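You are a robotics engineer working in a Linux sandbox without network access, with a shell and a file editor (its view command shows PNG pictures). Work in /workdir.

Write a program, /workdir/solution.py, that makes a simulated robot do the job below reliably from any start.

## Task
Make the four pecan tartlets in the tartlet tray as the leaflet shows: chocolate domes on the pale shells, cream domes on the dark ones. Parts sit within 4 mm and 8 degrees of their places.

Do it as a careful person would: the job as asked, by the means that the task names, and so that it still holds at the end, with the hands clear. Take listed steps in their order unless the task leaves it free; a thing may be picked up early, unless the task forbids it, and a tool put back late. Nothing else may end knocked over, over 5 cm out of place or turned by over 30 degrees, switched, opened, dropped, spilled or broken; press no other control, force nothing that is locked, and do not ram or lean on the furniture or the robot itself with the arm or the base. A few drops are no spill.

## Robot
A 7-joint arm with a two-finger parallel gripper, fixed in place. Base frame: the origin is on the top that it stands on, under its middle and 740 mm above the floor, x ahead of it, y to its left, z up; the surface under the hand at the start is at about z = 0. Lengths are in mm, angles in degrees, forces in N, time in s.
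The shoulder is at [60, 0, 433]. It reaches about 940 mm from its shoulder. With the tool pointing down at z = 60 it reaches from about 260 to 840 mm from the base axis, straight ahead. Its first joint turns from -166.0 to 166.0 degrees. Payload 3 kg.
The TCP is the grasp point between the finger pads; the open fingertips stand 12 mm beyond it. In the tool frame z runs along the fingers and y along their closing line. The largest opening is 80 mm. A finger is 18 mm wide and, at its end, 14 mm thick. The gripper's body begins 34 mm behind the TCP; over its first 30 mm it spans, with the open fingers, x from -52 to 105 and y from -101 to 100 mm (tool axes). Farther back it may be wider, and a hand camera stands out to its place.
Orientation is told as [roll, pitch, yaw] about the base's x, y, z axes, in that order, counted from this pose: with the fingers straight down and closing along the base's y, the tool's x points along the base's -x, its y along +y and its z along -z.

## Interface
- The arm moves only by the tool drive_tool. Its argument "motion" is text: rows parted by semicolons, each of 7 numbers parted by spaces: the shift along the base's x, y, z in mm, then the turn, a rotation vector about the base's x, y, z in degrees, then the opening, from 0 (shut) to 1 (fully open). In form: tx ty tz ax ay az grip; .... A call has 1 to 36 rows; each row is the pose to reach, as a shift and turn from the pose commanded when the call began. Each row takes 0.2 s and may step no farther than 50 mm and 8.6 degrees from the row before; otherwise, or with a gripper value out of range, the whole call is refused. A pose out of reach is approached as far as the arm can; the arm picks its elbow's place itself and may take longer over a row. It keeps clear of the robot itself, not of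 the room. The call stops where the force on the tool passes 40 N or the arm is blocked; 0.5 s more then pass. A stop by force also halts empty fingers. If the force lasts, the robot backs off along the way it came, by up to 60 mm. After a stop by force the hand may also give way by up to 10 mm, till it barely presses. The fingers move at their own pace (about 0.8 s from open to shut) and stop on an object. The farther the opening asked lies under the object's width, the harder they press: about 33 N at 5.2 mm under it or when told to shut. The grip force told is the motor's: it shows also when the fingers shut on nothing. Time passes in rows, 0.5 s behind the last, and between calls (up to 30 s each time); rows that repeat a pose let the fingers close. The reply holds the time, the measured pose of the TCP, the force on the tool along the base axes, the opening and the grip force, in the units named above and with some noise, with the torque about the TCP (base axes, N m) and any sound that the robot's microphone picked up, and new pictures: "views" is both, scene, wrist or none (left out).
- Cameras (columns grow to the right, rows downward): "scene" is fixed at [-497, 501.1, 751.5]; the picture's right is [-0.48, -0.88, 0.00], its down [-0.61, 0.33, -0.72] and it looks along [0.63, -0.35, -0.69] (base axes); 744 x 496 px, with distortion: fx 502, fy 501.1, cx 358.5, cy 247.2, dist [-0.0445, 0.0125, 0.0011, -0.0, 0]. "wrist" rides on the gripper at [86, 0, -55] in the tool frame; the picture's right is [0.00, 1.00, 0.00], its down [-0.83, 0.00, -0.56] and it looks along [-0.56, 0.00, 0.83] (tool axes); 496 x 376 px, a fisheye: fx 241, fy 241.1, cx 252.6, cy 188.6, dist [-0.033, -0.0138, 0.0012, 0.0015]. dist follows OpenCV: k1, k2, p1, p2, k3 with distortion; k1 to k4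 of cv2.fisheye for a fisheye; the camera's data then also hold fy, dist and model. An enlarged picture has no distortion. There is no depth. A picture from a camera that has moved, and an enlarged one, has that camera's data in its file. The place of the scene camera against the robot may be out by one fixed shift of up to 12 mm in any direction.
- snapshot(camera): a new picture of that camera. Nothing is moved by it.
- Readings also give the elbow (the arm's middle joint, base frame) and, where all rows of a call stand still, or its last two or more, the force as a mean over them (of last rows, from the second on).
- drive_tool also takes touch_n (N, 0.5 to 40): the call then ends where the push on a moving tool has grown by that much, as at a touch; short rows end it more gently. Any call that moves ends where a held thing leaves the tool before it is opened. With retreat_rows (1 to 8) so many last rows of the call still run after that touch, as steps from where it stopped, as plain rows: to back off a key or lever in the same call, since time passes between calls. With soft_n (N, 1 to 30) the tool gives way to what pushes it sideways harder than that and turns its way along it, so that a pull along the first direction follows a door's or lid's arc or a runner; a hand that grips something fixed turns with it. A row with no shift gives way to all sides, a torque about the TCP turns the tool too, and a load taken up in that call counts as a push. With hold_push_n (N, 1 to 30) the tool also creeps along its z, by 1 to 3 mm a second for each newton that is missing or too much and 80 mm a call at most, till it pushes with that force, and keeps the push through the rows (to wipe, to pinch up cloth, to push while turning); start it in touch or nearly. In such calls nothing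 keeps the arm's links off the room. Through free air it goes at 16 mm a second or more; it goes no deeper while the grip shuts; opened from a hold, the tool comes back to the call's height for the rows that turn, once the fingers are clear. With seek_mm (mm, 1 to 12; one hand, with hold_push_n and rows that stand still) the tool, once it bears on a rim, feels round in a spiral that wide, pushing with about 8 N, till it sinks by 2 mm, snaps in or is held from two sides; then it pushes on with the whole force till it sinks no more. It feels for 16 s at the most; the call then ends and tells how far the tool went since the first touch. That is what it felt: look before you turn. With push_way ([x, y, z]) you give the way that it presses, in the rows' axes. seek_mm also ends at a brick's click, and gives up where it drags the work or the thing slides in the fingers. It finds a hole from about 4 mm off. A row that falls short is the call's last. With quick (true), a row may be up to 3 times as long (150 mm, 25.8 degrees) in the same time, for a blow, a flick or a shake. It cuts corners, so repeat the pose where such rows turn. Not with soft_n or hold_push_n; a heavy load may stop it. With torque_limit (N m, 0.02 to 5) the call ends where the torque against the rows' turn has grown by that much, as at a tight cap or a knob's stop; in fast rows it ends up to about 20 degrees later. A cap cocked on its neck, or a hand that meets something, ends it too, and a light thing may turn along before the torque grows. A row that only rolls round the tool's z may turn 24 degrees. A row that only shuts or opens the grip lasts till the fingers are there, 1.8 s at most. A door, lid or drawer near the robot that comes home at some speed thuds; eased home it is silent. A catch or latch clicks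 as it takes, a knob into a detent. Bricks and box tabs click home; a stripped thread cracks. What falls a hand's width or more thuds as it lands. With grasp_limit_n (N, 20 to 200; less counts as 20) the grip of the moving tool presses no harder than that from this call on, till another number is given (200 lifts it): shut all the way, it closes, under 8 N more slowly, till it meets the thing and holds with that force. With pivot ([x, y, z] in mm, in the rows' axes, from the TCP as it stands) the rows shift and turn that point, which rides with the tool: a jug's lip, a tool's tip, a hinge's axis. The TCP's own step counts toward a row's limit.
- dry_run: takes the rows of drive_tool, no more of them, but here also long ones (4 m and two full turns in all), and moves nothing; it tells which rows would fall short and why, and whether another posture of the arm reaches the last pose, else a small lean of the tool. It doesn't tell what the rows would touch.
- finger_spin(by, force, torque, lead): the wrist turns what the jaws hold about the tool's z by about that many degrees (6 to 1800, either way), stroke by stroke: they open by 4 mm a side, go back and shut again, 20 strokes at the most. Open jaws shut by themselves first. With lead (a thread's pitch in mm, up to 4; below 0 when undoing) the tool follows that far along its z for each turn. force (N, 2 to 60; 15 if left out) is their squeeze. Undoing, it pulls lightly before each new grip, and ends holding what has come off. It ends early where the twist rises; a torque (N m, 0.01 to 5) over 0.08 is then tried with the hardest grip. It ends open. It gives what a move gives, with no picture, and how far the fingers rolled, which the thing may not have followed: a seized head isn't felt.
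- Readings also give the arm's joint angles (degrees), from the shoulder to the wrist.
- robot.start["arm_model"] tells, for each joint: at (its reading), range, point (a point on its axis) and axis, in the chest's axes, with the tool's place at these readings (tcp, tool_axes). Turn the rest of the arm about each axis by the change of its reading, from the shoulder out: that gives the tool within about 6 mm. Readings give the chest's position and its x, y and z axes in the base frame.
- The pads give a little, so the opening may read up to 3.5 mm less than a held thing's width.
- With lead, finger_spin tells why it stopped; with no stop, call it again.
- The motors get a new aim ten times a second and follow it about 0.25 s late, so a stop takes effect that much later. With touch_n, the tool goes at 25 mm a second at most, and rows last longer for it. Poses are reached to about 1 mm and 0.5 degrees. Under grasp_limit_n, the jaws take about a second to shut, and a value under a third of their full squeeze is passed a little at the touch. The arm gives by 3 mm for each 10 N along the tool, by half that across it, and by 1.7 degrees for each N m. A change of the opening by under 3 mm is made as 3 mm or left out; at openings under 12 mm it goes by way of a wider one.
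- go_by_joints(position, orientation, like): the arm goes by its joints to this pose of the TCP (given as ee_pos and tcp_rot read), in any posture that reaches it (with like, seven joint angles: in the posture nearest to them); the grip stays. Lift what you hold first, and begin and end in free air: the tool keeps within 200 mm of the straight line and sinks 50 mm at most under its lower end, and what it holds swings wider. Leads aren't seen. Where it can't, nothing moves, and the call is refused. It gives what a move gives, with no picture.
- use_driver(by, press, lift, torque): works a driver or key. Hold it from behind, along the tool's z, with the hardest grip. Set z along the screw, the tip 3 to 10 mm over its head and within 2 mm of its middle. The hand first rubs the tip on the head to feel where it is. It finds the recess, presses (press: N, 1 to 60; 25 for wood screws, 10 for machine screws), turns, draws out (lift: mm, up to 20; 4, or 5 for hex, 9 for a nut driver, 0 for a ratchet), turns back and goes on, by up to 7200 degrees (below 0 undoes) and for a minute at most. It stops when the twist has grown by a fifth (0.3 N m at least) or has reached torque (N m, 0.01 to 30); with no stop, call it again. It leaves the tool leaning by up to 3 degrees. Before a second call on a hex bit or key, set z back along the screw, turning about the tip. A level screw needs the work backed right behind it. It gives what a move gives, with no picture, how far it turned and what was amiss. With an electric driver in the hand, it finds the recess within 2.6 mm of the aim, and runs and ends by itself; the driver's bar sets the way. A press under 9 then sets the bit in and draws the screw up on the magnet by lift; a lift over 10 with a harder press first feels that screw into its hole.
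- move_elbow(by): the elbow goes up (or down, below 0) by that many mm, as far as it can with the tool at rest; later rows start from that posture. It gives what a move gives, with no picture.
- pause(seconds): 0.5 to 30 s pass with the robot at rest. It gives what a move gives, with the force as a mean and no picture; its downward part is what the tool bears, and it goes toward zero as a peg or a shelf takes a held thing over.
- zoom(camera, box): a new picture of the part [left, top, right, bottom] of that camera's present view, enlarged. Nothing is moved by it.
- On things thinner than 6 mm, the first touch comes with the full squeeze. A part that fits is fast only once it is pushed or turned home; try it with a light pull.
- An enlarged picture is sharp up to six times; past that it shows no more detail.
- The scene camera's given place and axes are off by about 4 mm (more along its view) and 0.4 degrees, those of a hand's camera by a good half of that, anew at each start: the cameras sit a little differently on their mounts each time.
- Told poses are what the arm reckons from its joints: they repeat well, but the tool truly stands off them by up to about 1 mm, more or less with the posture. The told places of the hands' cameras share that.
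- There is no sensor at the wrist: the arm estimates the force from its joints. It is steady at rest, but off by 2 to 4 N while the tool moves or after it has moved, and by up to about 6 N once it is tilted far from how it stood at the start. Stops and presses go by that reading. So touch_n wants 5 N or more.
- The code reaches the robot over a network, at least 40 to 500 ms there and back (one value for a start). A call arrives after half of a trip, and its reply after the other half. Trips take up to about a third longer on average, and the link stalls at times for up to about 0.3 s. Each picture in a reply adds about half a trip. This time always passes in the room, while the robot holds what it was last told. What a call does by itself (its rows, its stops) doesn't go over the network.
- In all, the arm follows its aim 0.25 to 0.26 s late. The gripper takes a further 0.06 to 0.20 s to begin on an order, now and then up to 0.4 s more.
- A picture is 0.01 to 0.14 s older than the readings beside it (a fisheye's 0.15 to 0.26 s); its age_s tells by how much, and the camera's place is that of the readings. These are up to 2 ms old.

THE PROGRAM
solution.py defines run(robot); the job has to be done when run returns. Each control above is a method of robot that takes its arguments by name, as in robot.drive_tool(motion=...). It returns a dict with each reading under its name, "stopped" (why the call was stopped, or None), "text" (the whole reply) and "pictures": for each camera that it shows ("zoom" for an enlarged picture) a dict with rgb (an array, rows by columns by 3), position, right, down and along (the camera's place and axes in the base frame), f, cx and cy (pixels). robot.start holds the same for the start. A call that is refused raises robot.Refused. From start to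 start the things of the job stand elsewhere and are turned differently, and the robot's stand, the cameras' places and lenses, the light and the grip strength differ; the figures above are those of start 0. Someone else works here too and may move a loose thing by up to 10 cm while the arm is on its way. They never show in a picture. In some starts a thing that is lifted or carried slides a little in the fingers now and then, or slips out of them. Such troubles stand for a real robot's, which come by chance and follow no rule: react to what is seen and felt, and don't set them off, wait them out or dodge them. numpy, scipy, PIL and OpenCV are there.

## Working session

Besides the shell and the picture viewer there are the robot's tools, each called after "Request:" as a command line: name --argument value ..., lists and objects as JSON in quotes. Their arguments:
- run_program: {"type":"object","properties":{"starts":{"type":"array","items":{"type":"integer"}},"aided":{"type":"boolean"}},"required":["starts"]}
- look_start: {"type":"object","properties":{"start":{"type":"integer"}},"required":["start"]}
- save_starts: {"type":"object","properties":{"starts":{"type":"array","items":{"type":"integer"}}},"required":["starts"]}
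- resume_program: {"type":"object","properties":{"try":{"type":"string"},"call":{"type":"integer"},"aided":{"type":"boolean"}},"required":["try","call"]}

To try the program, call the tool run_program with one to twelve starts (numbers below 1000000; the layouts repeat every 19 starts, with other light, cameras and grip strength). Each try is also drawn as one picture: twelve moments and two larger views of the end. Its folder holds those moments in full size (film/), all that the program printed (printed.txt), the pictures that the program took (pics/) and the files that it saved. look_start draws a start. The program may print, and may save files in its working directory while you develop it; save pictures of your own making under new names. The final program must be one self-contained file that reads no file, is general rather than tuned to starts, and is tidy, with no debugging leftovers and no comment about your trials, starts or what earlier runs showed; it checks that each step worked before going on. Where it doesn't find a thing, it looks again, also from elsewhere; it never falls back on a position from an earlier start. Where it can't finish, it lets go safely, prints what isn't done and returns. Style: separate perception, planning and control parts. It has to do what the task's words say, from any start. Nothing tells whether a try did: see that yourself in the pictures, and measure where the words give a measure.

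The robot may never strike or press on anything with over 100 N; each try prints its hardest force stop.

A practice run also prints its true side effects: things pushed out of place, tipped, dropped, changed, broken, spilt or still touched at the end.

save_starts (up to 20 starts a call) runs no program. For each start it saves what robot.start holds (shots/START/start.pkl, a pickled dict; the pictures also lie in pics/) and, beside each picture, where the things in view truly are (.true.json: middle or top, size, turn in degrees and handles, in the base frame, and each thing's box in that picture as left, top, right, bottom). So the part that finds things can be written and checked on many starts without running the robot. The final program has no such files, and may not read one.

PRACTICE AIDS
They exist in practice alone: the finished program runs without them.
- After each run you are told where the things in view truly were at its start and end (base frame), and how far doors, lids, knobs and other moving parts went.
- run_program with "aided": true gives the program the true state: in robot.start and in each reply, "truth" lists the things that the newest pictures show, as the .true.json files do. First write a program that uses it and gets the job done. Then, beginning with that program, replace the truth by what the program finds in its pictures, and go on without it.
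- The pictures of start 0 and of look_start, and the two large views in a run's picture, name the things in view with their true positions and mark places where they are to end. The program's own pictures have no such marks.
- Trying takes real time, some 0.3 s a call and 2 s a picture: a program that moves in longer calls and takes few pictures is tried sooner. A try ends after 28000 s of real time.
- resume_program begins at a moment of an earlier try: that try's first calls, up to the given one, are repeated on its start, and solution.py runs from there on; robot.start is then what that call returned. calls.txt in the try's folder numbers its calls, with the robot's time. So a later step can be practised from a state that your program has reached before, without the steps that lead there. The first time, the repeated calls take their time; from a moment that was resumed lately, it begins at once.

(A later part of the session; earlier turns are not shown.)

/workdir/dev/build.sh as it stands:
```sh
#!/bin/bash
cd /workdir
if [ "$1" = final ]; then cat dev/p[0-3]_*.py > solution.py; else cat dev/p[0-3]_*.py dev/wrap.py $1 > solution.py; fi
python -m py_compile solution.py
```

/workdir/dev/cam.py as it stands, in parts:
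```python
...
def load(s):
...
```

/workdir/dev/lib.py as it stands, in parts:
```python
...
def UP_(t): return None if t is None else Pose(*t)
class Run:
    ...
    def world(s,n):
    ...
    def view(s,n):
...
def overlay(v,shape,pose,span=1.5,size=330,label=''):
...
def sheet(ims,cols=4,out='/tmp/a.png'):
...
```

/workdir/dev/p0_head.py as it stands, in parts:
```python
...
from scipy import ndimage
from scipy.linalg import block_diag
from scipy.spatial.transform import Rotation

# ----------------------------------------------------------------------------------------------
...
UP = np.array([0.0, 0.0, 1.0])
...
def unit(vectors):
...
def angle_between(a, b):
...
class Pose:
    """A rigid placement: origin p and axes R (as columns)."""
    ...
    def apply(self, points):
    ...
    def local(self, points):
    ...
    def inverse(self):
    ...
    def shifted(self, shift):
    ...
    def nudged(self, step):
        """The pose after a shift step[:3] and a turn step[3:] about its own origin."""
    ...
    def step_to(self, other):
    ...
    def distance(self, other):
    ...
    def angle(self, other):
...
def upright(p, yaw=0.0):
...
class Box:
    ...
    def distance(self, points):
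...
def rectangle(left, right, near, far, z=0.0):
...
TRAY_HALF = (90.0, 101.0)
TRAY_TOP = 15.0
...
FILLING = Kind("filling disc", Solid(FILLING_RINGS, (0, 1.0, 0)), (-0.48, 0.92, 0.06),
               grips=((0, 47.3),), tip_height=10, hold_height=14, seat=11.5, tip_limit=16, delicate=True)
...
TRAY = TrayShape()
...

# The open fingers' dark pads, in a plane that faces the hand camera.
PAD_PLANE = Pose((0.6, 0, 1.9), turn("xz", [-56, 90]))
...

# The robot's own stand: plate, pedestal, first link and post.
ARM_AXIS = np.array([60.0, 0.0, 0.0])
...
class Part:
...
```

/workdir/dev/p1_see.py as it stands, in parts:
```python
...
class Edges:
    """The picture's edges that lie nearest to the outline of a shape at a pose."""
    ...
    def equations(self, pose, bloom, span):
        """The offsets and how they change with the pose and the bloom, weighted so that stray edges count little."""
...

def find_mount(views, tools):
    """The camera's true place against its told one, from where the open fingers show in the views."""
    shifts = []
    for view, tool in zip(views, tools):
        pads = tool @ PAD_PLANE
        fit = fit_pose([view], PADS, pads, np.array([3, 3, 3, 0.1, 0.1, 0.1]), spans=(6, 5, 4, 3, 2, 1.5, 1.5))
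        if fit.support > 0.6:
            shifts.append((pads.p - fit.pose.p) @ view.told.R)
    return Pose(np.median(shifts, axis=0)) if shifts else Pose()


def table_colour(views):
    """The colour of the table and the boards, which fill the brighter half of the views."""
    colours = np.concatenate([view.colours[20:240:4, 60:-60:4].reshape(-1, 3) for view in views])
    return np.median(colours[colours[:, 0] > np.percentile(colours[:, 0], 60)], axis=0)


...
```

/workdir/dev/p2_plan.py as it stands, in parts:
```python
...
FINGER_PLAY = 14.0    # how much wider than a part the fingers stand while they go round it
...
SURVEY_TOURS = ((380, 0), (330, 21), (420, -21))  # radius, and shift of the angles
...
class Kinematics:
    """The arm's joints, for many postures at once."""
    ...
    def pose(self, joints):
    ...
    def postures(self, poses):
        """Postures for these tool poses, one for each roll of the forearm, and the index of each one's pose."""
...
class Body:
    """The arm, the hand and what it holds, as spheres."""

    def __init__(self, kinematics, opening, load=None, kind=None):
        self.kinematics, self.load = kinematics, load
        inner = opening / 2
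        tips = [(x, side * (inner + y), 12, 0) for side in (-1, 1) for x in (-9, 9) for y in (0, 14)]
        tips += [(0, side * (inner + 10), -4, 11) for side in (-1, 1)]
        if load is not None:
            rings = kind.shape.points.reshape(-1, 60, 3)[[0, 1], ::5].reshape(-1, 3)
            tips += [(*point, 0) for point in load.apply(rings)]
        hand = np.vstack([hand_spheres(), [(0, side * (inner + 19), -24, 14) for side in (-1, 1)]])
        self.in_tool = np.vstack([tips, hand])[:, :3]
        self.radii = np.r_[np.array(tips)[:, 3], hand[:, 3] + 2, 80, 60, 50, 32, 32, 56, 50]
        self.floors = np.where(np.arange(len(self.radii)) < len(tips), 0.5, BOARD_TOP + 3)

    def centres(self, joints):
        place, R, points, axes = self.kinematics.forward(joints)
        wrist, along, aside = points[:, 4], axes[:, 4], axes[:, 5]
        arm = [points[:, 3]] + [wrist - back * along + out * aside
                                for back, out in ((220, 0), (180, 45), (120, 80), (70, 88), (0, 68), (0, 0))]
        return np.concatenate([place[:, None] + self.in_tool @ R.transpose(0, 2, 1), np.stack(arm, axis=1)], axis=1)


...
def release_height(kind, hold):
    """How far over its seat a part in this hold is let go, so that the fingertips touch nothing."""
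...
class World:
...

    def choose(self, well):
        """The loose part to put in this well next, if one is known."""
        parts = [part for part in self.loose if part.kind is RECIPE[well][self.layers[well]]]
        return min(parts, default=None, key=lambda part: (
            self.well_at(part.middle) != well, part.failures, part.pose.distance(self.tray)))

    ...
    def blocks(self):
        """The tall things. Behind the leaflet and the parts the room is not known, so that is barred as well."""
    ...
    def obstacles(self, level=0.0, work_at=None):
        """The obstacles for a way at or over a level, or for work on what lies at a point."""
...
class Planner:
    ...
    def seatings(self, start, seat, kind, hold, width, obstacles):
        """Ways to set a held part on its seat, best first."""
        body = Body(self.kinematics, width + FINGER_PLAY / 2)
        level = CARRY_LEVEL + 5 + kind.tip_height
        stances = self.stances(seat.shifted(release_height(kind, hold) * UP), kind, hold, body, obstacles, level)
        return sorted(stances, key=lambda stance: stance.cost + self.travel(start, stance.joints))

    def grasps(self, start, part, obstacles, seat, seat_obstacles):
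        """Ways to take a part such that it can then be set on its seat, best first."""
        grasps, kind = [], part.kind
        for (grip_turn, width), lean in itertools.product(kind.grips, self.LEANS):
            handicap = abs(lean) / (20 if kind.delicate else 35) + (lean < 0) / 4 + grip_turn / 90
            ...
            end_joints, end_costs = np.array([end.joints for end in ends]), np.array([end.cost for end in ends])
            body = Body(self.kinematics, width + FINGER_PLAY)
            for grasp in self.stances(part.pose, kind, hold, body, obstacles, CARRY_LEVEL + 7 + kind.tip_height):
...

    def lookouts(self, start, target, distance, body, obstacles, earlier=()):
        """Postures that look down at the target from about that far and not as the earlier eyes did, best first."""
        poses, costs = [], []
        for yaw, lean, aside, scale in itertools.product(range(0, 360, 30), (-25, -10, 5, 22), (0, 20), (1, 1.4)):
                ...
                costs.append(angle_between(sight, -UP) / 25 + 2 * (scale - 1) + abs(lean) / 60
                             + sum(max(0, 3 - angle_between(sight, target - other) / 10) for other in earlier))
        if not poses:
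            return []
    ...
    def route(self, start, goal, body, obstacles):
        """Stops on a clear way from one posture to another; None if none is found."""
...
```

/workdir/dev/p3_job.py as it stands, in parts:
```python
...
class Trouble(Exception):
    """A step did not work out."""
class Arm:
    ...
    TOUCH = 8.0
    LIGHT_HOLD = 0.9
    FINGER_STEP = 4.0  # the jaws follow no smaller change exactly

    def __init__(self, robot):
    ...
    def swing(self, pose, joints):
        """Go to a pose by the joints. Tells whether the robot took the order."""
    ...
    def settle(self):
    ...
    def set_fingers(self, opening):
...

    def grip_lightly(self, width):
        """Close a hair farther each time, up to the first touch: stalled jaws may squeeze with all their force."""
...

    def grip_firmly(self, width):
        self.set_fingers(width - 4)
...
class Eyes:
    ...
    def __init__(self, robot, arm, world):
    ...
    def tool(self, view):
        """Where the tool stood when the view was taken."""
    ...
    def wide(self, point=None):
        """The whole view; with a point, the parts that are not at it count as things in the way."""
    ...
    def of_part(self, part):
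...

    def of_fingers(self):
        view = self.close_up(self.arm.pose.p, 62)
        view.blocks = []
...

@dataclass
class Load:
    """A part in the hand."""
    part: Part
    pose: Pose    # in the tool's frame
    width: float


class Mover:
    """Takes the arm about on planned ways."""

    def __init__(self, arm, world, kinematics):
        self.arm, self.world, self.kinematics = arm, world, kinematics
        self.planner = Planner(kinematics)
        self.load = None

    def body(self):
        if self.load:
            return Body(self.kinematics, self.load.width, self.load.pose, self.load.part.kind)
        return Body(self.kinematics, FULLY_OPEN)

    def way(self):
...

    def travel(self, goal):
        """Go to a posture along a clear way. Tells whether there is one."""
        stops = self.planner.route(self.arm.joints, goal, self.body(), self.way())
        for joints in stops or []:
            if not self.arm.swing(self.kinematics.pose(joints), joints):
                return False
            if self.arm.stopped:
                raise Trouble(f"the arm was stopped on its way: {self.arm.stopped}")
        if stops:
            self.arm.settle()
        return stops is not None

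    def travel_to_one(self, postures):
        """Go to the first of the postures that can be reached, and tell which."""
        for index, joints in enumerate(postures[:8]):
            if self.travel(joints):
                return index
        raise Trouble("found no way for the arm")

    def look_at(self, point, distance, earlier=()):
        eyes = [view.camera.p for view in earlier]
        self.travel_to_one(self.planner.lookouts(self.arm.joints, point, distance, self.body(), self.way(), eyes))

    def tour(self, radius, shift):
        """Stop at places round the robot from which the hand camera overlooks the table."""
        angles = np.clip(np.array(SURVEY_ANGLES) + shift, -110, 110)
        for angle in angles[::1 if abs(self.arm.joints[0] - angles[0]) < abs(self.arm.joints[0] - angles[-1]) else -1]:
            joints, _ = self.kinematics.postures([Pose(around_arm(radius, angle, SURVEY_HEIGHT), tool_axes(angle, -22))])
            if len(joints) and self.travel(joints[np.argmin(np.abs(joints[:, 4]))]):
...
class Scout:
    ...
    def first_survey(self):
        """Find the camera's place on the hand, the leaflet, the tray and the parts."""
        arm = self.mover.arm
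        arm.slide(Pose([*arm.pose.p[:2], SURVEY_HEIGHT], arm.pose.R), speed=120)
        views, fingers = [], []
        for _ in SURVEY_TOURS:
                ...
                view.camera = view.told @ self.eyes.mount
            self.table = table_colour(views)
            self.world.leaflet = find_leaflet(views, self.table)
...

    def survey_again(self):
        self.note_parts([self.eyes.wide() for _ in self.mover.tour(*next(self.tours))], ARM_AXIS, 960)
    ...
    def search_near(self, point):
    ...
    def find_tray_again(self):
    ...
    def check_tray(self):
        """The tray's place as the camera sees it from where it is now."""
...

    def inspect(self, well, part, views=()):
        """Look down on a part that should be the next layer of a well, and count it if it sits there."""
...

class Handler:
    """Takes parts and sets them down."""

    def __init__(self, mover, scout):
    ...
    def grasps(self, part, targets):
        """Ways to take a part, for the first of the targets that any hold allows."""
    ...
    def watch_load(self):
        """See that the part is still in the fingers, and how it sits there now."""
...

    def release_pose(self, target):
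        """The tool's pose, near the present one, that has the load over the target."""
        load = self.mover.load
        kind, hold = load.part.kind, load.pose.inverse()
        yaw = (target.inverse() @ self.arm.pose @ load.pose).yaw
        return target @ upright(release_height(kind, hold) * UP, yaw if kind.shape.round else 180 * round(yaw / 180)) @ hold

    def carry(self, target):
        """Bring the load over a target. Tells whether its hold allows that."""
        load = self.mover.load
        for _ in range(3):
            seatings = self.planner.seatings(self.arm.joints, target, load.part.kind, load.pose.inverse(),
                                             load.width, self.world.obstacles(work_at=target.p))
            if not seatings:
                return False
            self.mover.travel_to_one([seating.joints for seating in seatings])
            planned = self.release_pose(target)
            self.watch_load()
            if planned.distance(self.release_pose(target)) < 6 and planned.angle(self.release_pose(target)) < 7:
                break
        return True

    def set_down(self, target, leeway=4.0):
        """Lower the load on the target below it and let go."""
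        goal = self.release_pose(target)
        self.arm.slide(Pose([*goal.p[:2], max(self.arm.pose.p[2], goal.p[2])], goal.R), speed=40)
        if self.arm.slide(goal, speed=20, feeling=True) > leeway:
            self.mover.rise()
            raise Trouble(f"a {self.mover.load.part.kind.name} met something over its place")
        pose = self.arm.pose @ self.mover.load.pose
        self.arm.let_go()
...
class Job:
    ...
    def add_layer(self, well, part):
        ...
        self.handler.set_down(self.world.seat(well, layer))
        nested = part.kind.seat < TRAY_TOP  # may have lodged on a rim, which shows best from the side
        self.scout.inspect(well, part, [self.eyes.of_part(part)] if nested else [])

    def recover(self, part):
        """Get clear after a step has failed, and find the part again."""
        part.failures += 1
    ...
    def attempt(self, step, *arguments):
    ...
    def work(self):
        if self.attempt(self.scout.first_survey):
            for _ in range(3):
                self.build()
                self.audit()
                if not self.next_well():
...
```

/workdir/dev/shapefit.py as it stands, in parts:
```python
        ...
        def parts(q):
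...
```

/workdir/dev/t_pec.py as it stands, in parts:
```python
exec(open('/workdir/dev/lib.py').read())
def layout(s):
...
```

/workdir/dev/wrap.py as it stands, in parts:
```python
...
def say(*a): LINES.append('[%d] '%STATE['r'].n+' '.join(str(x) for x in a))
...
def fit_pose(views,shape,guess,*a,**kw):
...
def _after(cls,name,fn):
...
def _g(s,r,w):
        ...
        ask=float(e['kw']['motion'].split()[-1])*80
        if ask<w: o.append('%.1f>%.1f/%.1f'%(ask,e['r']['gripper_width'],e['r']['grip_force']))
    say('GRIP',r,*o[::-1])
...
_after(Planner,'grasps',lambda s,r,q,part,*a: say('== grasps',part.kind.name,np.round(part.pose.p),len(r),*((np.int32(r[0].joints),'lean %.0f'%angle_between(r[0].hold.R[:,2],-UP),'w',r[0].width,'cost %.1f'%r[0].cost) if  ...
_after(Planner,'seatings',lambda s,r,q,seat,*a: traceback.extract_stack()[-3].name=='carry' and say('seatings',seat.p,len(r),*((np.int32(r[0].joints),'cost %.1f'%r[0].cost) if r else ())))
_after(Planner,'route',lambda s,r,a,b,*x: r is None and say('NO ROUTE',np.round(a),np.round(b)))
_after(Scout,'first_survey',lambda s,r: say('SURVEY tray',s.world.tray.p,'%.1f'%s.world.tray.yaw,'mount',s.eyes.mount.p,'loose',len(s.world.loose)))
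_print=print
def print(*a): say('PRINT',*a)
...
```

```bash
cd /workdir; cat > dev/t_handeye.py <<'E'
from lib import *
def tray_views(R):
    out=[]
    for n,e in R.V.items():
        if 'check_tray' not in e['stack']: continue
        v=R.view(n)
        if e['load']:
            K={k.name:k for k in KINDS};side=K[e['load'][0]].shape.radius+3
            v.blocks.append(Box((-side,-side,0),(side,side,20),v.tool@UP_(e['load'][1])))
        out.append(v)
    return out
def solve(views,tray,mount,rot=0.25,play=0.3):
    N=len(views);fl=np.zeros((N,4));m=np.r_[mount.p,0,0,0];t0=tray
    for span in (6,4,3,2,2,1.5):
        M=Pose().nudged(m)
        for v in views: v.camera=v.told@M
        E=[Edges(v,TRAY,tray.shifted(fl[i,:3]),span) for i,v in enumerate(views)]
        firm=1/np.r_[30,30,1,.1,.1,10, 5,5,5,rot,rot,rot, np.tile([play,play,play,.3],N)]
        rows=[np.diag(firm)];want=[-np.r_[t0.step_to(tray),m,fl.ravel()]*firm]
        for i,(v,e) in enumerate(zip(views,E)):
            if e.count<6: continue
            o,s=e.equations(tray.shifted(fl[i,:3]),fl[i,3],span)
            R_=v.camera.R;arm=tray.p-v.camera.p
            # camera shift d (cam axes) == object shift -R d ; camera turn w == object turn -Rw about the camera
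            J=np.zeros((6,6));J[:3,:3]=-R_;J[3:,3:]=-R_;J[:3,3:]=np.radians(1)*np.cross(np.eye(3),arm).T@(-R_)
            rows.append(np.hstack([s[:,:6],s[:,:6]@J,np.kron(np.eye(N)[i],s[:,[0,1,2,6]])]));want.append(-o)
        st=np.linalg.lstsq(np.vstack(rows),np.concatenate(want),rcond=None)[0]
        tray=tray.nudged(st[:6]);m=m+st[6:12];fl=fl+st[12:].reshape(-1,4)
    return tray,m,fl
if __name__=='__main__':
  np.set_printoptions(precision=2)
  for name in sys.argv[1:]:
    R=Run(name);V=tray_views(R)[:30];e=V[0].e
    t=[t for e in R.V.values() for t in (e['truth'] or []) if t['name']=='tartlet tray'][0]
    tray,m,fl=solve(V,UP_(e['tray']),UP_(e['mount']))
    print(name,'pads',e['mount'][0],'solved',m,'tray err',tray.p-[*t['centre'][:2],0],'tilt %.2f'%tray.tilt,'rms',fl.std(axis=0),'bloom %.2f'%fl[:,3].mean())
E
cd dev; python t_handeye.py 019_start1 020_start6 020_start3 020_start4 020_start20
```

```text
019_start1 pads [ 1.18  0.7  -0.35] solved [ 1.84 -0.78 -0.54 -0.27 -0.02 -0.08] tray err [ 0.02 -0.99 -0.07] tilt 0.14 rms [0.08 0.16 0.09 0.06] bloom 0.07
020_start6 pads [1.24 1.16 1.96] solved [1.6  0.61 0.81 0.18 0.12 0.11] tray err [ 0.06  0.83 -0.05] tilt 0.10 rms [0.08 0.12 0.06 0.05] bloom 0.06
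020_start3 pads [-3.09 -0.99 -1.51] solved [-2.71 -1.46 -2.97 -0.01  0.01 -0.05] tray err [ 0.36 -0.2   0.07] tilt 0.10 rms [0.07 0.09 0.05 0.05] bloom 0.06
020_start4 pads [-0.69 -0.29 -1.71] solved [-0.96 -0.67 -2.37 -0.06  0.13 -0.02] tray err [0.68 0.31 0.13] tilt 0.11 rms [0.08 0.08 0.06 0.06] bloom 0.09
020_start20 pads [-0.27  1.96  2.56] solved [ 0.47  1.46  1.73  0.03 -0.19 -0.2 ] tray err [ 0.15 -0.62  0.21] tilt 0.07 rms [0.06 0.09 0.06 0.06] bloom 0.04
```

```bash
cd /workdir/dev; grep -E "REFUSED" ../runs/020_*/log.txt ../runs/019*/log.txt | cut -c1-220 | head -30; awk -F'[][]' '$2>=433 && $2<=450' ../runs/020_start6/log.txt | grep -v REFUSED| cut -c1-200; sed -n '436,470p' ../runs/020_start6/calls.txt | cut -c1-260
```

```text
../runs/020_start3/log.txt:[699] REFUSED go_by_joints it found no way there; nothing moved
../runs/020_start6/log.txt:[438] REFUSED go_by_joints it found no way there; nothing moved
../runs/020_start6/log.txt:[439] REFUSED go_by_joints it found no way there; nothing moved
../runs/020_start6/log.txt:[440] REFUSED go_by_joints it found no way there; nothing moved
../runs/020_start6/log.txt:[441] REFUSED go_by_joints it found no way there; nothing moved
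../runs/020_start6/log.txt:[442] REFUSED go_by_joints it found no way there; nothing moved
../runs/020_start6/log.txt:[443] REFUSED go_by_joints it found no way there; nothing moved
../runs/020_start6/log.txt:[444] REFUSED go_by_joints it found no way there; nothing moved
../runs/020_start6/log.txt:[460] REFUSED go_by_joints it found no way there; nothing moved
../runs/020_start6/log.txt:[461] REFUSED go_by_joints it found no way there; nothing moved
../runs/020_start6/log.txt:[462] REFUSED go_by_joints it found no way there; nothing moved
[433] inspect 1 sup 1.00/1.00 at [328.  271.4  27.2] tilt 0.4 d 2.9/0.4 err [0.  3.5 1.2] T 0  off [-0.2  0.8  1.2]  cream dome (-45, 56) 
[437] locate 1 sup 1.00/1.00 at [191.3   1.8  14. ] tilt 0.5 d 1.1/4.5 err [ 2.3 -0.3  0. ] T 0 dyaw -0.0 
[437] == grasps pecan half [191.   2.  14.] 18 [ 17  31  -8 164  18  27 -13] lean 42 w 33 cost 5.1
436 601.5 s snapshot
437 601.9 s zoom
438 606.7 s go_by_joints
439 608.1 s go_by_joints
440 609.2 s go_by_joints
441 610.4 s go_by_joints
442 611.5 s go_by_joints
443 612.8 s pause
444 613.0 s zoom
445 614.5 s drive_tool
446 614.8 s zoom
447 616.9 s drive_tool
448 618.2 s drive_tool
449 619.9 s drive_tool
450 620.2 s zoom
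451 622.1 s go_by_joints
452 623.9 s go_by_joints
453 627.5 s go_by_joints
454 630.3 s go_by_joints
455 631.3 s go_by_joints
456 632.5 s go_by_joints
457 633.7 s go_by_joints
458 634.8 s go_by_joints
459 636.0 s pause
460 636.2 s zoom
461 636.6 s snapshot
462 638.0 s drive_tool
463 640.2 s drive_tool
464 641.5 s drive_tool
465 643.1 s drive_tool
466 644.6 s drive_tool
467 648.5 s go_by_joints
468 649.7 s go_by_joints
469 651.0 s pause
470 651.2 s snapshot
```

```bash
cd /workdir/dev; cat > /tmp/q.py <<'E'
import sys;sys.path.insert(0,'/workdir/dev')
from lib import *
R=Run('020_start6')
st=pickle.load(open('/workdir/shots/6/start.pkl','rb'));K=Kinematics(st)
for e in R.log:
    if e['t']=='call' and e['k']=='go_by_joints' and 432<e['n']<470: print(e['n'],np.round(e['kw']['position']),np.round(e['kw']['orientation']),np.round(e['kw']['like']),np.round(e['r']['joint angles']))
print(K.low,K.high)
n=437;e=R.V[n];W=R.world(n);P=Planner(K)
part=min(W.loose,key=lambda p:np.linalg.norm(p.middle-[191,2,14]));part.pose=upright([191.3,1.8,14],part.pose.yaw)
seat=W.seat((45,-34),3)
G=P.grasps(e['joints'],part,W.obstacles(work_at=part.middle),seat,W.obstacles(work_at=seat.p))
B=Body(K,80)
for g in G[:10]:
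    s=P.route(e['joints'],g.joints,B,W.obstacles(EMPTY_LEVEL));print(np.round(g.joints),'%.1f'%g.cost,g.width,[np.int32(x).tolist() for x in s or []])
E
python /tmp/q.py
```

```text
434 [277.   1. 100.] [ 0. 25.  0.] [ 23.  17. -16. 167.  20.  23. -14.] [ 24.  18. -16. 167.  21.  22. -14.]
445 [298. -31.  68.] [-10.   1. -97.] [  8.  29.   2. 160.  81.   2.  26.] [  9.  29.   1. 160.  82.   3.  25.]
446 [270. -37.  65.] [  -7.   -8. -129.] [  3.  32.   9. 158. 101.  -5.  39.] [  2.  32.   9. 158.  99.  -5.  41.]
447 [247. -33.  63.] [  -5.  -12. -145.] [ -0.  35.  12. 157. 111.  -8.  46.] [  1.  34.  11. 157. 110.  -7.  47.]
448 [219. -21.  62.] [  -3.  -17. -161.] [ -3.  38.  15. 155. 121. -11.  52.] [ -4.  38.  16. 156. 118. -11.  55.]
449 [189.   2.  58.] [   0.  -22. -177.] [ -5.  42.  19. 154. 131. -12.  59.] [ -5.  42.  20. 155. 127. -12.  63.]
458 [240. -16.  56.] [  -6.  -16. -141.] [ -2.  39.  17. 153. 118. -13.  38.] [ -5.  40.  19. 153. 115. -14.  41.]
459 [318. -15.  57.] [ -7.  -6. -88.] [  4.  37.  12. 150. 104. -12.  -1.] [  5.  36.  12. 150. 102. -12.   2.]
463 [450. -53.  59.] [ -2.  -5. -28.] [  3.  36.   4. 143.  70.  -7. -36.] [  3.  36.   4. 143.  71.  -7. -37.]
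464 [396.  76.  58.] [11. -9. 98.] [  -2.   31.   12.  152.   14.    9. -104.] [  -2.   31.   12.  152.   14.    9. -104.]
465 [375.  75.  57.] [ 12. -10. 105.] [  -3.   30.   12.  154.   11.   10. -108.] [  -3.   30.   12.  154.   11.   10. -108.]
466 [341. 110.  59.] [ 11. -15. 129.] [  -3.   30.   16.  156.    1.   12. -119.] [  -2.   30.   16.  156.    1.   12. -120.]
467 [267. 154.  64.] [  4. -23. 167.] [  -3.   31.   23.  161.  -14.   13. -134.] [  -3.   30.   23.  161.  -13.   13. -135.]
468 [237. 180.  77.] [  -0.  -23. -178.] [  -3.   29.   29.  163.  -18.   13. -138.] [  -3.   29.   29.  163.  -21.   14. -136.]
[-164.  -99. -164.    6. -164.  -33. -209.] [164.  99. 164. 174. 164. 179. 119.]
[ 43.  36. -22. 163.  41.  33. -31.] 5.1 33 [[43, 35, -21, 162, 40, 33, -30]]
[  8.  31.  -3. 165.  -0.  26.  -2.] 5.1 33 [[8, 30, -3, 165, 0, 25, -2]]
[ 23.  32. -10. 165.  18.  27. -15.] 5.1 33 [[22, 31, -10, 164, 18, 27, -15]]
[ -6.  31.   4. 165. -19.  27.  10.] 5.3 33 [[-6, 30, 4, 164, -18, 27, 10]]
[-28.  34.  17. 163. -41.  33.  26.] 5.4 33 [[-28, 33, 16, 162, -41, 33, 26]]
[ 82.  55. -44. 159.  71.  59. -50.] 5.5 33 [[81, 54, -43, 159, 70, 59, -50]]
[-70.  51.  43. 159. -71.  59.  45.] 5.9 33 [[-35, 37, 21, 158, -37, 45, 23], [-52, 43, 32, 158, -53, 52, 34], [-69, 51, 42, 159, -70, 59, 44]]
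[ -2.  42.  18. 154. 130. -12.  57.] 5.9 33 [[9, 28, 1, 160, 80, 2, 24], [5, 32, 7, 157, 100, -4, 37], [2, 34, 10, 156, 110, -7, 44], [0, 37, 14, 155, 120, -10, 50], [-2, 41, 17, 153, 130, -12, 56]]
[  13.   42.  -21.  154. -131.  -12.  -63.] 6.1 33 [[19, 24, -18, 161, -37, 7, -33], [15, 32, -20, 157, -96, -6, -52], [15, 34, -20, 156, -107, -9, -55], [14, 37, -20, 155, -119, -11, -59], [13, 42, -21, 153, -130, -12, -63]]
[-14.  43.  30. 161.  99. -18.  90.] 6.2 33 [[-2, 31, 15, 163, 76, -8, 58], [-6, 34, 20, 162, 84, -12, 69], [-10, 37, 25, 162, 91, -15, 79], [-14, 43, 30, 161, 99, -18, 89]]
```

```bash
cd /workdir/dev; cat > /tmp/q.py <<'E'
import sys;sys.path.insert(0,'/workdir/dev')
from lib import *
R=Run('020_start6');K={k.name:k for k in KINDS};ims=[]
for f in R.fits:
    if f['who']=='watch_load' and f['views'][0] in (470,497,520,525):
        v=R.view(f['views'][0]);sh=K[f['kind'][0]].shape;g=UP_(f['guess'])
        b=fit_pose([v],sh,g,np.array([1.5]*3+[4,4,15]))
        ims+=[overlay(v,sh,b.pose,label='%.2f t%.0f'%(b.support,b.pose.tilt)),overlay(v,sh,UP_(f['pose']),label='%.2f t%.0f'%(f['support'],UP_(f['pose']).tilt))]
sheet(ims)
E
python /tmp/q.py
```

```text
(no output)
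```

View /tmp/a.png

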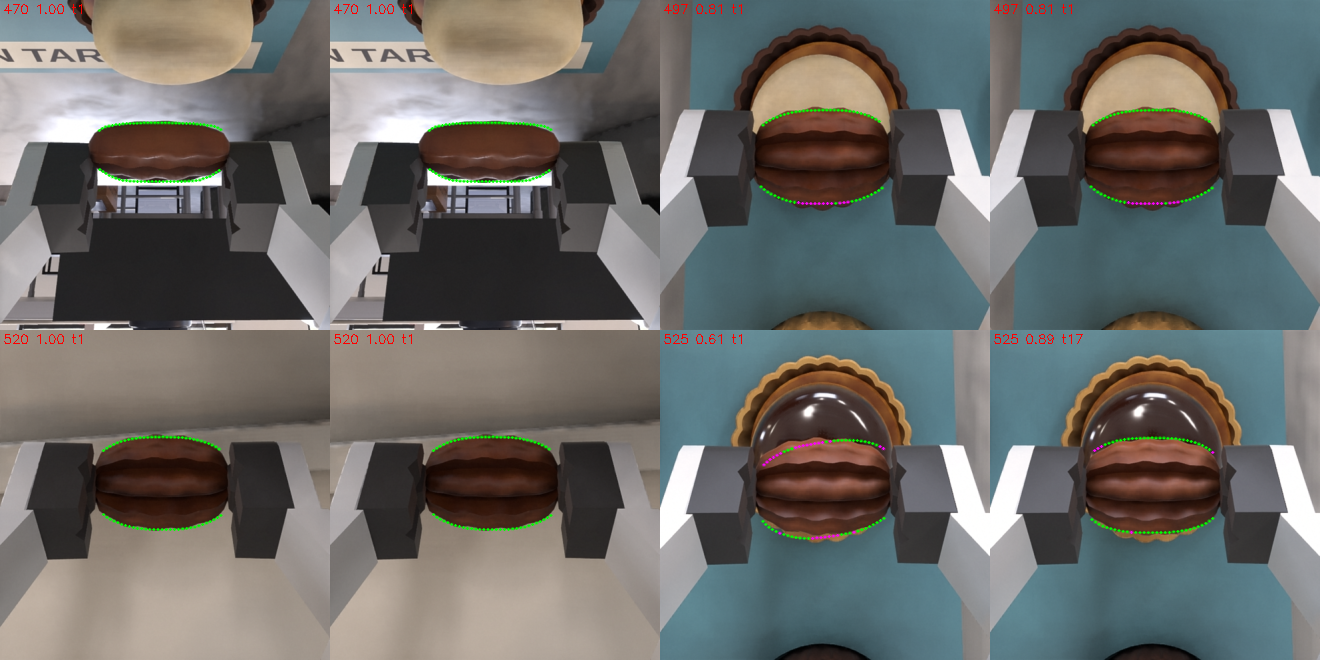

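```bash
cd /workdir/dev; mkdir -p old; cp p[0-3]_*.py old/; cat > /tmp/ed.py <<'E'
import re
def sub(f,a,b,cnt=1):
    s=open('/workdir/dev/'+f).read()
    assert s.count(a)>=1,(f,a[:60])
    assert cnt!=1 or s.count(a)==1,(f,'many',a[:60])
    open('/workdir/dev/'+f,'w').write(s.replace(a,b))
def between(f,a,z,b):
    s=open('/workdir/dev/'+f).read();i=s.index(a);j=s.index(z,i+1)
    open('/workdir/dev/'+f,'w').write(s[:i]+b+s[j:])
P0,P1,P2,P3='p0_head.py','p1_see.py','p2_plan.py','p3_job.py'
E
cp /tmp/ed.py ed.py; cat > /tmp/e1.py <<'E'
import sys;sys.path.insert(0,'/workdir/dev')
from ed import *
between(P0,"# The open fingers' dark pads","# The robot's own stand","")
sub(P0,"from scipy.linalg import block_diag\n","from scipy.linalg import block_diag\nfrom scipy.optimize import least_squares\n")
between(P1,"def find_mount","def table_colour",'''def find_mount(views, tray):
    """The camera's true place against its told one: that for which the views agree on one level tray.

    None if they do not agree.
    """
    corners = rectangle(-TRAY_HALF[0], TRAY_HALF[0], -TRAY_HALF[1], TRAY_HALF[1], TRAY_TOP)
    fits = [fit_pose([view], TRAY, tray, np.array([8, 8, 8, 1, 1, 2]), spans=(9, 6, 4, 3, 2, 1.5)) for view in views]
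    sightings = [(view.told, view.camera.local(fit.pose.apply(corners))) for view, fit in zip(views, fits)
                 if fit.support > 0.75 and fit.share > 0.5]
    if len(sightings) < 3:
        return None

    def misfits(guess):
        mount, places = Pose().nudged(guess[:6]), upright([*guess[6:8], 0], guess[8]).apply(corners)
        errors = [(told @ mount).apply(points) - places for told, points in sightings]
        return np.r_[guess[:3] / 8, guess[3:6] / 0.6, np.ravel(errors)]

    best = least_squares(misfits, np.r_[np.zeros(6), tray.p[:2], tray.yaw])
    return Pose().nudged(best.x[:6]) if np.abs(best.fun[6:]).max() < 2 else None


''')
# grip
between(P3,"    def grip_lightly","    def grip_firmly",'''    def resting_place(self, opening):
        """The jaws rest only at whole millimetres from some origin. Find such a place near a free opening."""
        self.set_fingers(opening)
        place = self.width
        for hop, step in ((4, 0.16), (0, 0.08), (4, 0.04)):
            self.set_fingers(place + hop + 0.5)
            place += step if self.width < self.opening else -step
        return place

    def grip_lightly(self, width):
        """Close by millimetres till the part is felt.

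        Jaws that stall short of their order may squeeze with all their force, so each order lies as far
        over a resting place as it can.
        """
        for limit in width - 0.6 - np.arange(3):
            place = self.resting_place(width + 5)
            self.set_fingers(place - np.ceil(place - limit) + 0.39)
            if self.squeeze > self.LIGHT_HOLD:
                return True
        return False

''')
sub(P3,"""    LIGHT_HOLD = 0.9
    FINGER_STEP = 4.0  # the jaws follow no smaller change exactly
""","""    LIGHT_HOLD = 1.1
""")
between(P3,"\n    def of_fingers","\n\n@dataclass\nclass Load","")
between(P3,"@dataclass\nclass Load","class Mover",'''@dataclass
class Load:
    """A part in the hand."""
    part: Part
    pose: Pose          # in the tool's frame
    width: float
    slack: float = 6.0  # how much of a tilt in the fingers is left for the part to settle by itself

    def __post_init__(self):
        self.up = self.pose.R[:, 2]

    @property
    def hold(self):
        """The tool's pose in the frame that is to stand upright on a seat, with the part just over it."""
        shape, up = self.part.kind.shape, self.pose.R[:, 2]
        back = unit(np.cross(up, self.up)) * min(angle_between(up, self.up), self.slack)
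        frame = Pose(self.pose.apply(shape.height / 2 * UP), self.pose.R).nudged(np.r_[0, 0, 0, back])
        return (frame @ Pose(frame.local(self.pose.apply(shape.points))[:, 2].min() * UP)).inverse()


''')
between(P3,"        views, fingers = [], []","            self.table = table_colour(views)",'''        views = []
        for _ in SURVEY_TOURS:
            views += [self.eyes.wide() for _ in self.mover.tour(*next(self.tours))]
''')
sub(P3,'''"""Find the camera's place on the hand, the leaflet, the tray and the parts."""''','''"""Find the leaflet, the tray and the parts."""''')
sub(P3,'''    def survey_again(self):''','''    def calibrate(self):
        """Find the camera's place on the hand from views of the tray with the hand turned all round."""
        views = []
        for _ in range(4):
            self.mover.look_at(self.world.tray.p, 250, turned_from=views)
            views.append(self.eyes.wide(self.world.tray.p))
        mount = find_mount(views, self.world.tray)
        if mount is None:
            self.find_tray_again()
            raise Trouble("the views of the tray do not agree")
        self.eyes.mount = mount
        self.check_tray()

    def survey_again(self):''')
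between(P3,"    def look_at(self","    def tour",'''    def look_at(self, point, distance, apart_from=(), turned_from=()):
        self.travel_to_one(self.planner.lookouts(self.arm.joints, point, distance, self.body(), self.way(),
                                                 [view.camera for view in apart_from],
                                                 [view.camera for view in turned_from]))

''')
between(P2,"    def lookouts","        poses, costs = [], []",'''    def lookouts(self, start, target, distance, body, obstacles, apart_from=(), turned_from=()):
        """Postures that look down at the target from about that far, best first.

        They look from another side than some earlier cameras did, or are turned against others.
        """
''')
sub(P2,'''                             + sum(max(0, 3 - angle_between(sight, target - other) / 10) for other in earlier))''',
'''                             + sum(max(0, 3 - angle_between(sight, target - other.p) / 10) for other in apart_from)
                             + sum(max(0, 6 - angle_between(R[:, 1], other.R[:, 0]) / 14) for other in turned_from))''')
# refusals
between(P3,"    def travel(self, goal)","    def look_at",'''    def travel(self, goal):
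        """Go to a posture along a clear way. Tells whether there is one."""
        stops = self.planner.route(self.arm.joints, goal, self.body(), self.way())
        for joints in stops or []:
            if not self.arm.swing(self.kinematics.pose(joints), joints):
                self.refused.append(self.kinematics.pose(joints))
                return False
            if self.arm.stopped:
                raise Trouble(f"the arm was stopped on its way: {self.arm.stopped}")
        if stops:
            self.arm.settle()
        return stops is not None

    def travel_to_one(self, postures):
        """Go to the first of the postures that can be reached, and tell which."""
        def doubted(index):
            pose = self.kinematics.pose(postures[index])
            return any(pose.distance(other) < 10 and pose.angle(other) < 5 for other in self.refused)

        waiting = list(range(min(len(postures), 60)))
        for _ in waiting[:12]:
            index = min(waiting, key=doubted)
            if self.travel(postures[index]):
                return index
            waiting.remove(index)
        raise Trouble("found no way for the arm")

''')
sub(P3,"""        self.planner = Planner(kinematics)
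        self.load = None
""","""        self.planner = Planner(kinematics)
        self.load = None
        self.refused = []  # poses to which the robot would not go
""")
# inspect
between(P3,"    def inspect(self","\n\nclass Handler",'''    def inspect(self, well, part):
        """Look down on a part that should be the next layer of a well, and count it if it sits there.

        What seems amiss is looked at from a second side as well.
        """
        views = []
        for _ in range(2):
            self.mover.look_at(part.middle, 190, apart_from=views)
            self.check_tray()
            views.append(self.eyes.of_part(part))
            views[-1].play /= 5
            fit = self.fit(part, views, shift=3, tilt=6)
            fault = self.world.fault(well, Part(part.kind, fit.pose))
            if fit.latest > 0.5 and not fault:
                self.world.count_in(well, part)
                return
        if fit.support < 0.5:
            self.world.loose.remove(part)
            self.search_near(part.middle)
            raise Trouble(f"a {part.kind.name} is not on its seat")
        part.pose = fit.pose
        raise Trouble(f"a {part.kind.name} {fault or 'does not show well'}")
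''')
sub(P2,'''    def choose(self, well):''','''    def fault(self, well, part):
        """In what a part differs from the next layer of a well; None if it sits there."""
        off = self.seat(well, self.layers[well]).inverse() @ part.pose
        shift = np.linalg.norm(off.apply(part.kind.shape.height / 2 * UP)[:2])
        askew = 0 if part.kind.shape.round else abs((off.yaw + 90) % 180 - 90)
        if shift > (3.8 if part.kind is FILLING else 2.8) or abs(off.p[2]) > 5 or off.tilt > 7 or askew > 5:
            return f"sits {max(shift, abs(off.p[2])):.1f} mm and {max(off.tilt, askew):.0f} degrees off its place"
        return None

    def count_in(self, well, part):
        self.loose.remove(part)
        self.layers[well] += 1

    def choose(self, well):''')
between(P3,"        nested = part.kind.seat","\n    def recover","        self.scout.inspect(well, part)\n")
sub(P3,"""        if self.attempt(self.scout.first_survey):
            for _ in range(3):
""","""        if self.attempt(self.scout.first_survey):
            any(self.attempt(self.scout.calibrate) for _ in range(3))
            for _ in range(3):
""")
# closed fingers
between(P2,"    def __init__(self, kinematics, opening, load=None","        tips += [(0, side * (inner + 10)",'''    def __init__(self, kinematics, width, play=0.0, load=None, kind=None):
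        self.kinematics, self.load = kinematics, load
        inner = (width + play) / 2
        tips = [(x, side * y, 12, 0) for side in (-1, 1) for x in (-9, 9) for y in (width / 2, inner + 14)]
''')
sub(P2,'''    """The arm, the hand and what it holds, as spheres."""''','''    """The arm, the hand and what it holds, as spheres. The fingers open from a width by some play."""''')
sub(P2,"Body(self.kinematics, width + FINGER_PLAY / 2)","Body(self.kinematics, width, FINGER_PLAY / 2)")
sub(P2,"Body(self.kinematics, width + FINGER_PLAY)","Body(self.kinematics, width, FINGER_PLAY)")
sub(P3,"Body(self.kinematics, self.load.width, self.load.pose, self.load.part.kind)","Body(self.kinematics, self.load.width, load=self.load.pose, kind=self.load.part.kind)")
# hold
between(P3,"    def release_pose","    def set_down",'''    def release_pose(self, target):
        """The tool's pose, near the present one, that has the load over the target."""
        kind, hold = self.mover.load.part.kind, self.mover.load.hold
        yaw = (target.inverse() @ self.arm.pose @ hold.inverse()).yaw
        return target @ upright(release_height(kind, hold) * UP, yaw if kind.shape.round else 180 * round(yaw / 180)) @ hold

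    def seatings(self, target):
        """Ways to set the load on a target; if none has it level, those that leave it tilted."""
        load = self.mover.load
        for load.slack in (6, 30):
            seatings = self.planner.seatings(self.arm.joints, target, load.part.kind, load.hold, load.width,
                                             self.world.obstacles(work_at=target.p))
            if seatings:
                break
        return seatings

    def carry(self, target):
        """Bring the load over a target. Tells whether its hold allows that."""
        for _ in range(3):
            seatings = self.seatings(target)
            if not seatings:
                return False
            self.mover.travel_to_one([seating.joints for seating in seatings])
            planned = self.release_pose(target)
            self.watch_load()
            if planned.distance(self.release_pose(target)) < 6 and planned.angle(self.release_pose(target)) < 7:
                break
        return True

''')
sub('wrap.py',"traceback.extract_stack()[-3].name=='carry'","traceback.extract_stack()[-4].name=='carry'")
sub('wrap.py',"_after(Scout,'first_survey'","_after(Scout,'calibrate',lambda s,r: say('MOUNT',np.round(Pose().step_to(s.eyes.mount),2).tolist()))\n_after(Scout,'first_survey'")
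sub('wrap.py',"if ask<w: o.append","if ask<w+1: o.append")
E
python /tmp/e1.py && ./build.sh && echo ok
```

```text
ok
```

Request:
run_program --starts '[3,6,4,20]' --aided true

```text
start 3: the program ran to its end; ended at 943 s after 678 calls; force stops 0; side effects: none; picture: runs/026_start3/film.png
truly, at the start (base frame, mm): tartlet tray middle [233.0, 141.0, 8.0], turned -95.0 degrees; plain tartlet shell middle [122.0, 634.0, 10.0], turned 52.0 degrees; pecan filling disc middle [365.0, 546.0, 12.0], turned 34.0 degrees; chocolate dome middle [331.0, -128.0, 14.0], turned 166.0 degrees; pecan half middle [185.0, -59.0, 19.0], turned -85.0 degrees; cocoa tartlet shell middle [11.0, 300.0, 10.0], turned -58.0 degrees; pecan filling disc middle [6.0, 407.0, 8.0], turned -153.0 degrees; bourbon cream dome middle [319.0, -31.0, 15.0], turned 97.0 degrees; pecan half middle [186.0, -134.0, 19.0], turned -93.0 degrees; cocoa tartlet shell middle [312.0, 308.0, 16.0], turned 151.0 degrees; pecan filling disc middle [416.0, 316.0, 8.0], turned -167.0 degrees; bourbon cream dome middle [302.0, -319.0, 15.0], turned -51.0 degrees; pecan half middle [187.0, -208.0, 19.0], turned -85.0 degrees; plain tartlet shell middle [270.0, 544.0, 16.0], turned 96.0 degrees; pecan filling disc middle [346.0, 458.0, 14.0], turned 146.0 degrees; chocolate dome middle [195.0, -353.0, 14.0], turned -40.0 degrees
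truly, at the end (base frame, mm): tartlet tray middle [232.0, 143.0, 8.0], turned -94.0 degrees; plain tartlet shell middle [285.0, 92.0, 17.0], turned 20.0 degrees; pecan filling disc middle [365.0, 546.0, 12.0], turned 34.0 degrees; chocolate dome middle [283.0, 92.0, 35.0], turned -150.0 degrees; pecan half middle [185.0, -58.0, 19.0], turned -85.0 degrees; cocoa tartlet shell middle [11.0, 300.0, 10.0], turned -58.0 degrees; pecan filling disc middle [285.0, 94.0, 19.0], turned -175.0 degrees; bourbon cream dome middle [319.0, -29.0, 15.0], turned 97.0 degrees; pecan half middle [186.0, -132.0, 19.0], turned -93.0 degrees; cocoa tartlet shell middle [194.0, 101.0, 17.0], turned -146.0 degrees; pecan filling disc middle [193.0, 102.0, 19.0], turned 8.0 degrees; bourbon cream dome middle [304.0, -318.0, 15.0], turned -51.0 degrees; pecan half middle [265.0, -82.0, 11.0], turned -5.0 degrees; plain tartlet shell middle [201.0, 190.0, 17.0], turned 79.0 degrees; pecan filling disc middle [346.0, 458.0, 14.0], turned 146.0 degrees; chocolate dome middle [195.0, -353.0, 13.0], turned -41.0 degrees
TRUE - 2.2 0.3 1.1 | - 0.3 - 2.5 | - 2.8 - - | - - - -
calls 678 real 545 cpu 88 layers [0, 3, 1, 1] troubles 45

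start 6: the program ran to its end; ended at 824 s after 621 calls; force stops 0; side effects: none; picture: runs/026_start6/film.png
truly, at the start (base frame, mm): tartlet tray middle [272.0, 222.0, 8.0], turned -89.0 degrees; plain tartlet shell middle [160.0, 606.0, 15.0], turned -132.0 degrees; pecan filling disc middle [282.0, 582.0, 14.0], turned 60.0 degrees; chocolate dome middle [335.0, -98.0, 13.0], turned -44.0 degrees; pecan half middle [189.0, 2.0, 19.0], turned -87.0 degrees; cocoa tartlet shell middle [218.0, 391.0, 16.0], turned -81.0 degrees; pecan filling disc middle [146.0, 500.0, 11.0], turned 91.0 degrees; bourbon cream dome middle [262.0, -191.0, 15.0], turned -88.0 degrees; pecan half middle [188.0, -73.0, 19.0], turned -95.0 degrees; cocoa tartlet shell middle [406.0, 629.0, 10.0], turned -104.0 degrees; pecan filling disc middle [347.0, 487.0, 14.0], turned -95.0 degrees; pecan half middle [187.0, -147.0, 19.0], turned -87.0 degrees; plain tartlet shell middle [101.0, 288.0, 10.0], turned -94.0 degrees; pecan filling disc middle [393.0, 721.0, 8.0], turned 41.0 degrees; chocolate dome middle [238.0, -267.0, 15.0], turned -180.0 degrees; pecan half middle [185.0, -222.0, 19.0], turned -95.0 degrees
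truly, at the end (base frame, mm): tartlet tray middle [272.0, 222.0, 8.0], turned -89.0 degrees; plain tartlet shell middle [328.0, 178.0, 17.0], turned -101.0 degrees; pecan filling disc middle [329.0, 179.0, 19.0], turned 62.0 degrees; chocolate dome middle [236.0, 266.0, 35.0], turned -18.0 degrees; pecan half middle [239.0, 176.0, 49.0], turned -89.0 degrees; cocoa tartlet shell middle [238.0, 177.0, 17.0], turned 16.0 degrees; pecan filling disc middle [236.0, 266.0, 19.0], turned 125.0 degrees; bourbon cream dome middle [239.0, 178.0, 35.0], turned -48.0 degrees; pecan half middle [236.0, 266.0, 49.0], turned -90.0 degrees; cocoa tartlet shell middle [327.0, 268.0, 17.0], turned 149.0 degrees; pecan filling disc middle [239.0, 177.0, 19.0], turned 24.0 degrees; bourbon cream dome middle [326.0, 268.0, 35.0], turned -36.0 degrees; pecan half middle [330.0, 179.0, 49.0], turned 92.0 degrees; plain tartlet shell middle [236.0, 266.0, 17.0], turned -94.0 degrees; pecan filling disc middle [327.0, 269.0, 19.0], turned 162.0 degrees; chocolate dome middle [327.0, 178.0, 35.0], turned -157.0 degrees
TRUE 0.2 0.8 1.3 1.0 | 1.0 1.0 1.3 0.6 | 1.2 1.8 1.3 1.6 | - 1.6y1 1.3y0 0.5y0
calls 621 real 445 cpu 46 layers [4, 4, 4, 4] troubles 1

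start 4: the program ran to its end; ended at 970 s after 763 calls; force stops 0; side effects: none; picture: runs/026_start4/film.png
truly, at the start (base frame, mm): tartlet tray middle [367.0, -36.0, 8.0], turned 45.0 degrees; plain tartlet shell middle [734.0, 104.0, 10.0], turned 41.0 degrees; pecan filling disc middle [330.0, 282.0, 8.0], turned -178.0 degrees; chocolate dome middle [208.0, -413.0, 9.0], turned 143.0 degrees; pecan half middle [192.0, -107.0, 19.0], turned -132.0 degrees; cocoa tartlet shell middle [589.0, 16.0, 10.0], turned -117.0 degrees; pecan filling disc middle [642.0, 344.0, 14.0], turned -96.0 degrees; bourbon cream dome middle [169.0, -333.0, 14.0], turned 130.0 degrees; pecan half middle [139.0, -159.0, 19.0], turned -140.0 degrees; cocoa tartlet shell middle [237.0, 91.0, 10.0], turned 142.0 degrees; pecan filling disc middle [456.0, 277.0, 8.0], turned -46.0 degrees; bourbon cream dome middle [10.0, -393.0, 9.0], turned 157.0 degrees; pecan half middle [85.0, -211.0, 19.0], turned -132.0 degrees; plain tartlet shell middle [733.0, 281.0, 14.0], turned 137.0 degrees; pecan filling disc middle [595.0, 243.0, 14.0], turned -12.0 degrees; chocolate dome middle [242.0, -270.0, 13.0], turned 33.0 degrees
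truly, at the end (base frame, mm): tartlet tray middle [367.0, -35.0, 8.0], turned 44.0 degrees; plain tartlet shell middle [358.0, -92.0, 17.0], turned 128.0 degrees; pecan filling disc middle [297.0, -28.0, 19.0], turned -131.0 degrees; chocolate dome middle [359.0, 37.0, 35.0], turned -126.0 degrees; pecan half middle [295.0, -27.0, 49.0], turned -134.0 degrees; cocoa tartlet shell middle [424.0, -27.0, 17.0], turned -169.0 degrees; pecan filling disc middle [423.0, -27.0, 19.0], turned -108.0 degrees; bourbon cream dome middle [296.0, -27.0, 35.0], turned -16.0 degrees; pecan half middle [358.0, -92.0, 49.0], turned -137.0 degrees; cocoa tartlet shell middle [297.0, -27.0, 17.0], turned 123.0 degrees; pecan filling disc middle [359.0, -91.0, 19.0], turned -44.0 degrees; bourbon cream dome middle [423.0, -28.0, 35.0], turned -53.0 degrees; pecan half middle [360.0, 35.0, 49.0], turned 44.0 degrees; plain tartlet shell middle [360.0, 37.0, 17.0], turned -103.0 degrees; pecan filling disc middle [361.0, 37.0, 19.0], turned 39.0 degrees; chocolate dome middle [359.0, -91.0, 35.0], turned -101.0 degrees
TRUE 1.6 0.7 1.3 1.6 | 2.4 0.7 0.8 1.2 | 1.1 1.5 0.8 0.2 | 1.3y2 1.6y0 1.3y1 -
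calls 763 real 529 cpu 56 layers [4, 4, 4, 4] troubles 7

start 20: the program ran to its end; ended at 1020 s after 804 calls; force stops 0; side effects: none; picture: runs/026_start20/film.png
truly, at the start (base frame, mm): tartlet tray middle [328.0, 4.0, 8.0], turned -130.0 degrees; plain tartlet shell middle [641.0, 268.0, 16.0], turned 43.0 degrees; pecan filling disc middle [808.0, 275.0, 8.0], turned -112.0 degrees; chocolate dome middle [77.0, -459.0, 12.0], turned 165.0 degrees; pecan half middle [153.0, -146.0, 19.0], turned -129.0 degrees; cocoa tartlet shell middle [349.0, 249.0, 10.0], turned 0.0 degrees; pecan filling disc middle [416.0, 353.0, 8.0], turned -152.0 degrees; bourbon cream dome middle [279.0, -237.0, 12.0], turned 28.0 degrees; pecan half middle [102.0, -201.0, 19.0], turned -137.0 degrees; cocoa tartlet shell middle [477.0, 115.0, 16.0], turned -104.0 degrees; pecan filling disc middle [579.0, -13.0, 8.0], turned -148.0 degrees; bourbon cream dome middle [216.0, -297.0, 13.0], turned 92.0 degrees; plain tartlet shell middle [536.0, 224.0, 16.0], turned 38.0 degrees; pecan filling disc middle [600.0, 173.0, 14.0], turned 171.0 degrees; chocolate dome middle [95.0, -341.0, 15.0], turned 57.0 degrees; pecan half middle [1.0, -311.0, 19.0], turned -137.0 degrees
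truly, at the end (base frame, mm): tartlet tray middle [256.0, 59.0, 8.0], turned -129.0 degrees; plain tartlet shell middle [270.0, -11.0, 17.0], turned -12.0 degrees; pecan filling disc middle [328.0, 58.0, 19.0], turned 37.0 degrees; chocolate dome middle [271.0, -12.0, 35.0], turned 48.0 degrees; pecan half middle [271.0, -10.0, 49.0], turned 49.0 degrees; cocoa tartlet shell middle [200.0, 45.0, 17.0], turned 76.0 degrees; pecan filling disc middle [257.0, 116.0, 19.0], turned -101.0 degrees; bourbon cream dome middle [200.0, 46.0, 35.0], turned -124.0 degrees; pecan half middle [257.0, 116.0, 49.0], turned -131.0 degrees; cocoa tartlet shell middle [327.0, 59.0, 17.0], turned 130.0 degrees; pecan filling disc middle [200.0, 46.0, 19.0], turned 34.0 degrees; bourbon cream dome middle [328.0, 59.0, 35.0], turned 150.0 degrees; pecan half middle [326.0, 58.0, 49.0], turned 48.0 degrees; plain tartlet shell middle [256.0, 116.0, 17.0], turned -17.0 degrees; pecan filling disc middle [270.0, -10.0, 19.0], turned 116.0 degrees; chocolate dome middle [257.0, 115.0, 35.0], turned -155.0 degrees
TRUE 0.9 1.2 2.0 1.3 | 0.7 1.7 1.1 1.4 | 0.3 0.8 1.0 1.4 | 2.0y3 1.2y2 1.1y2 -
calls 804 real 564 cpu 52 layers [4, 4, 4, 3] troubles 2
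```

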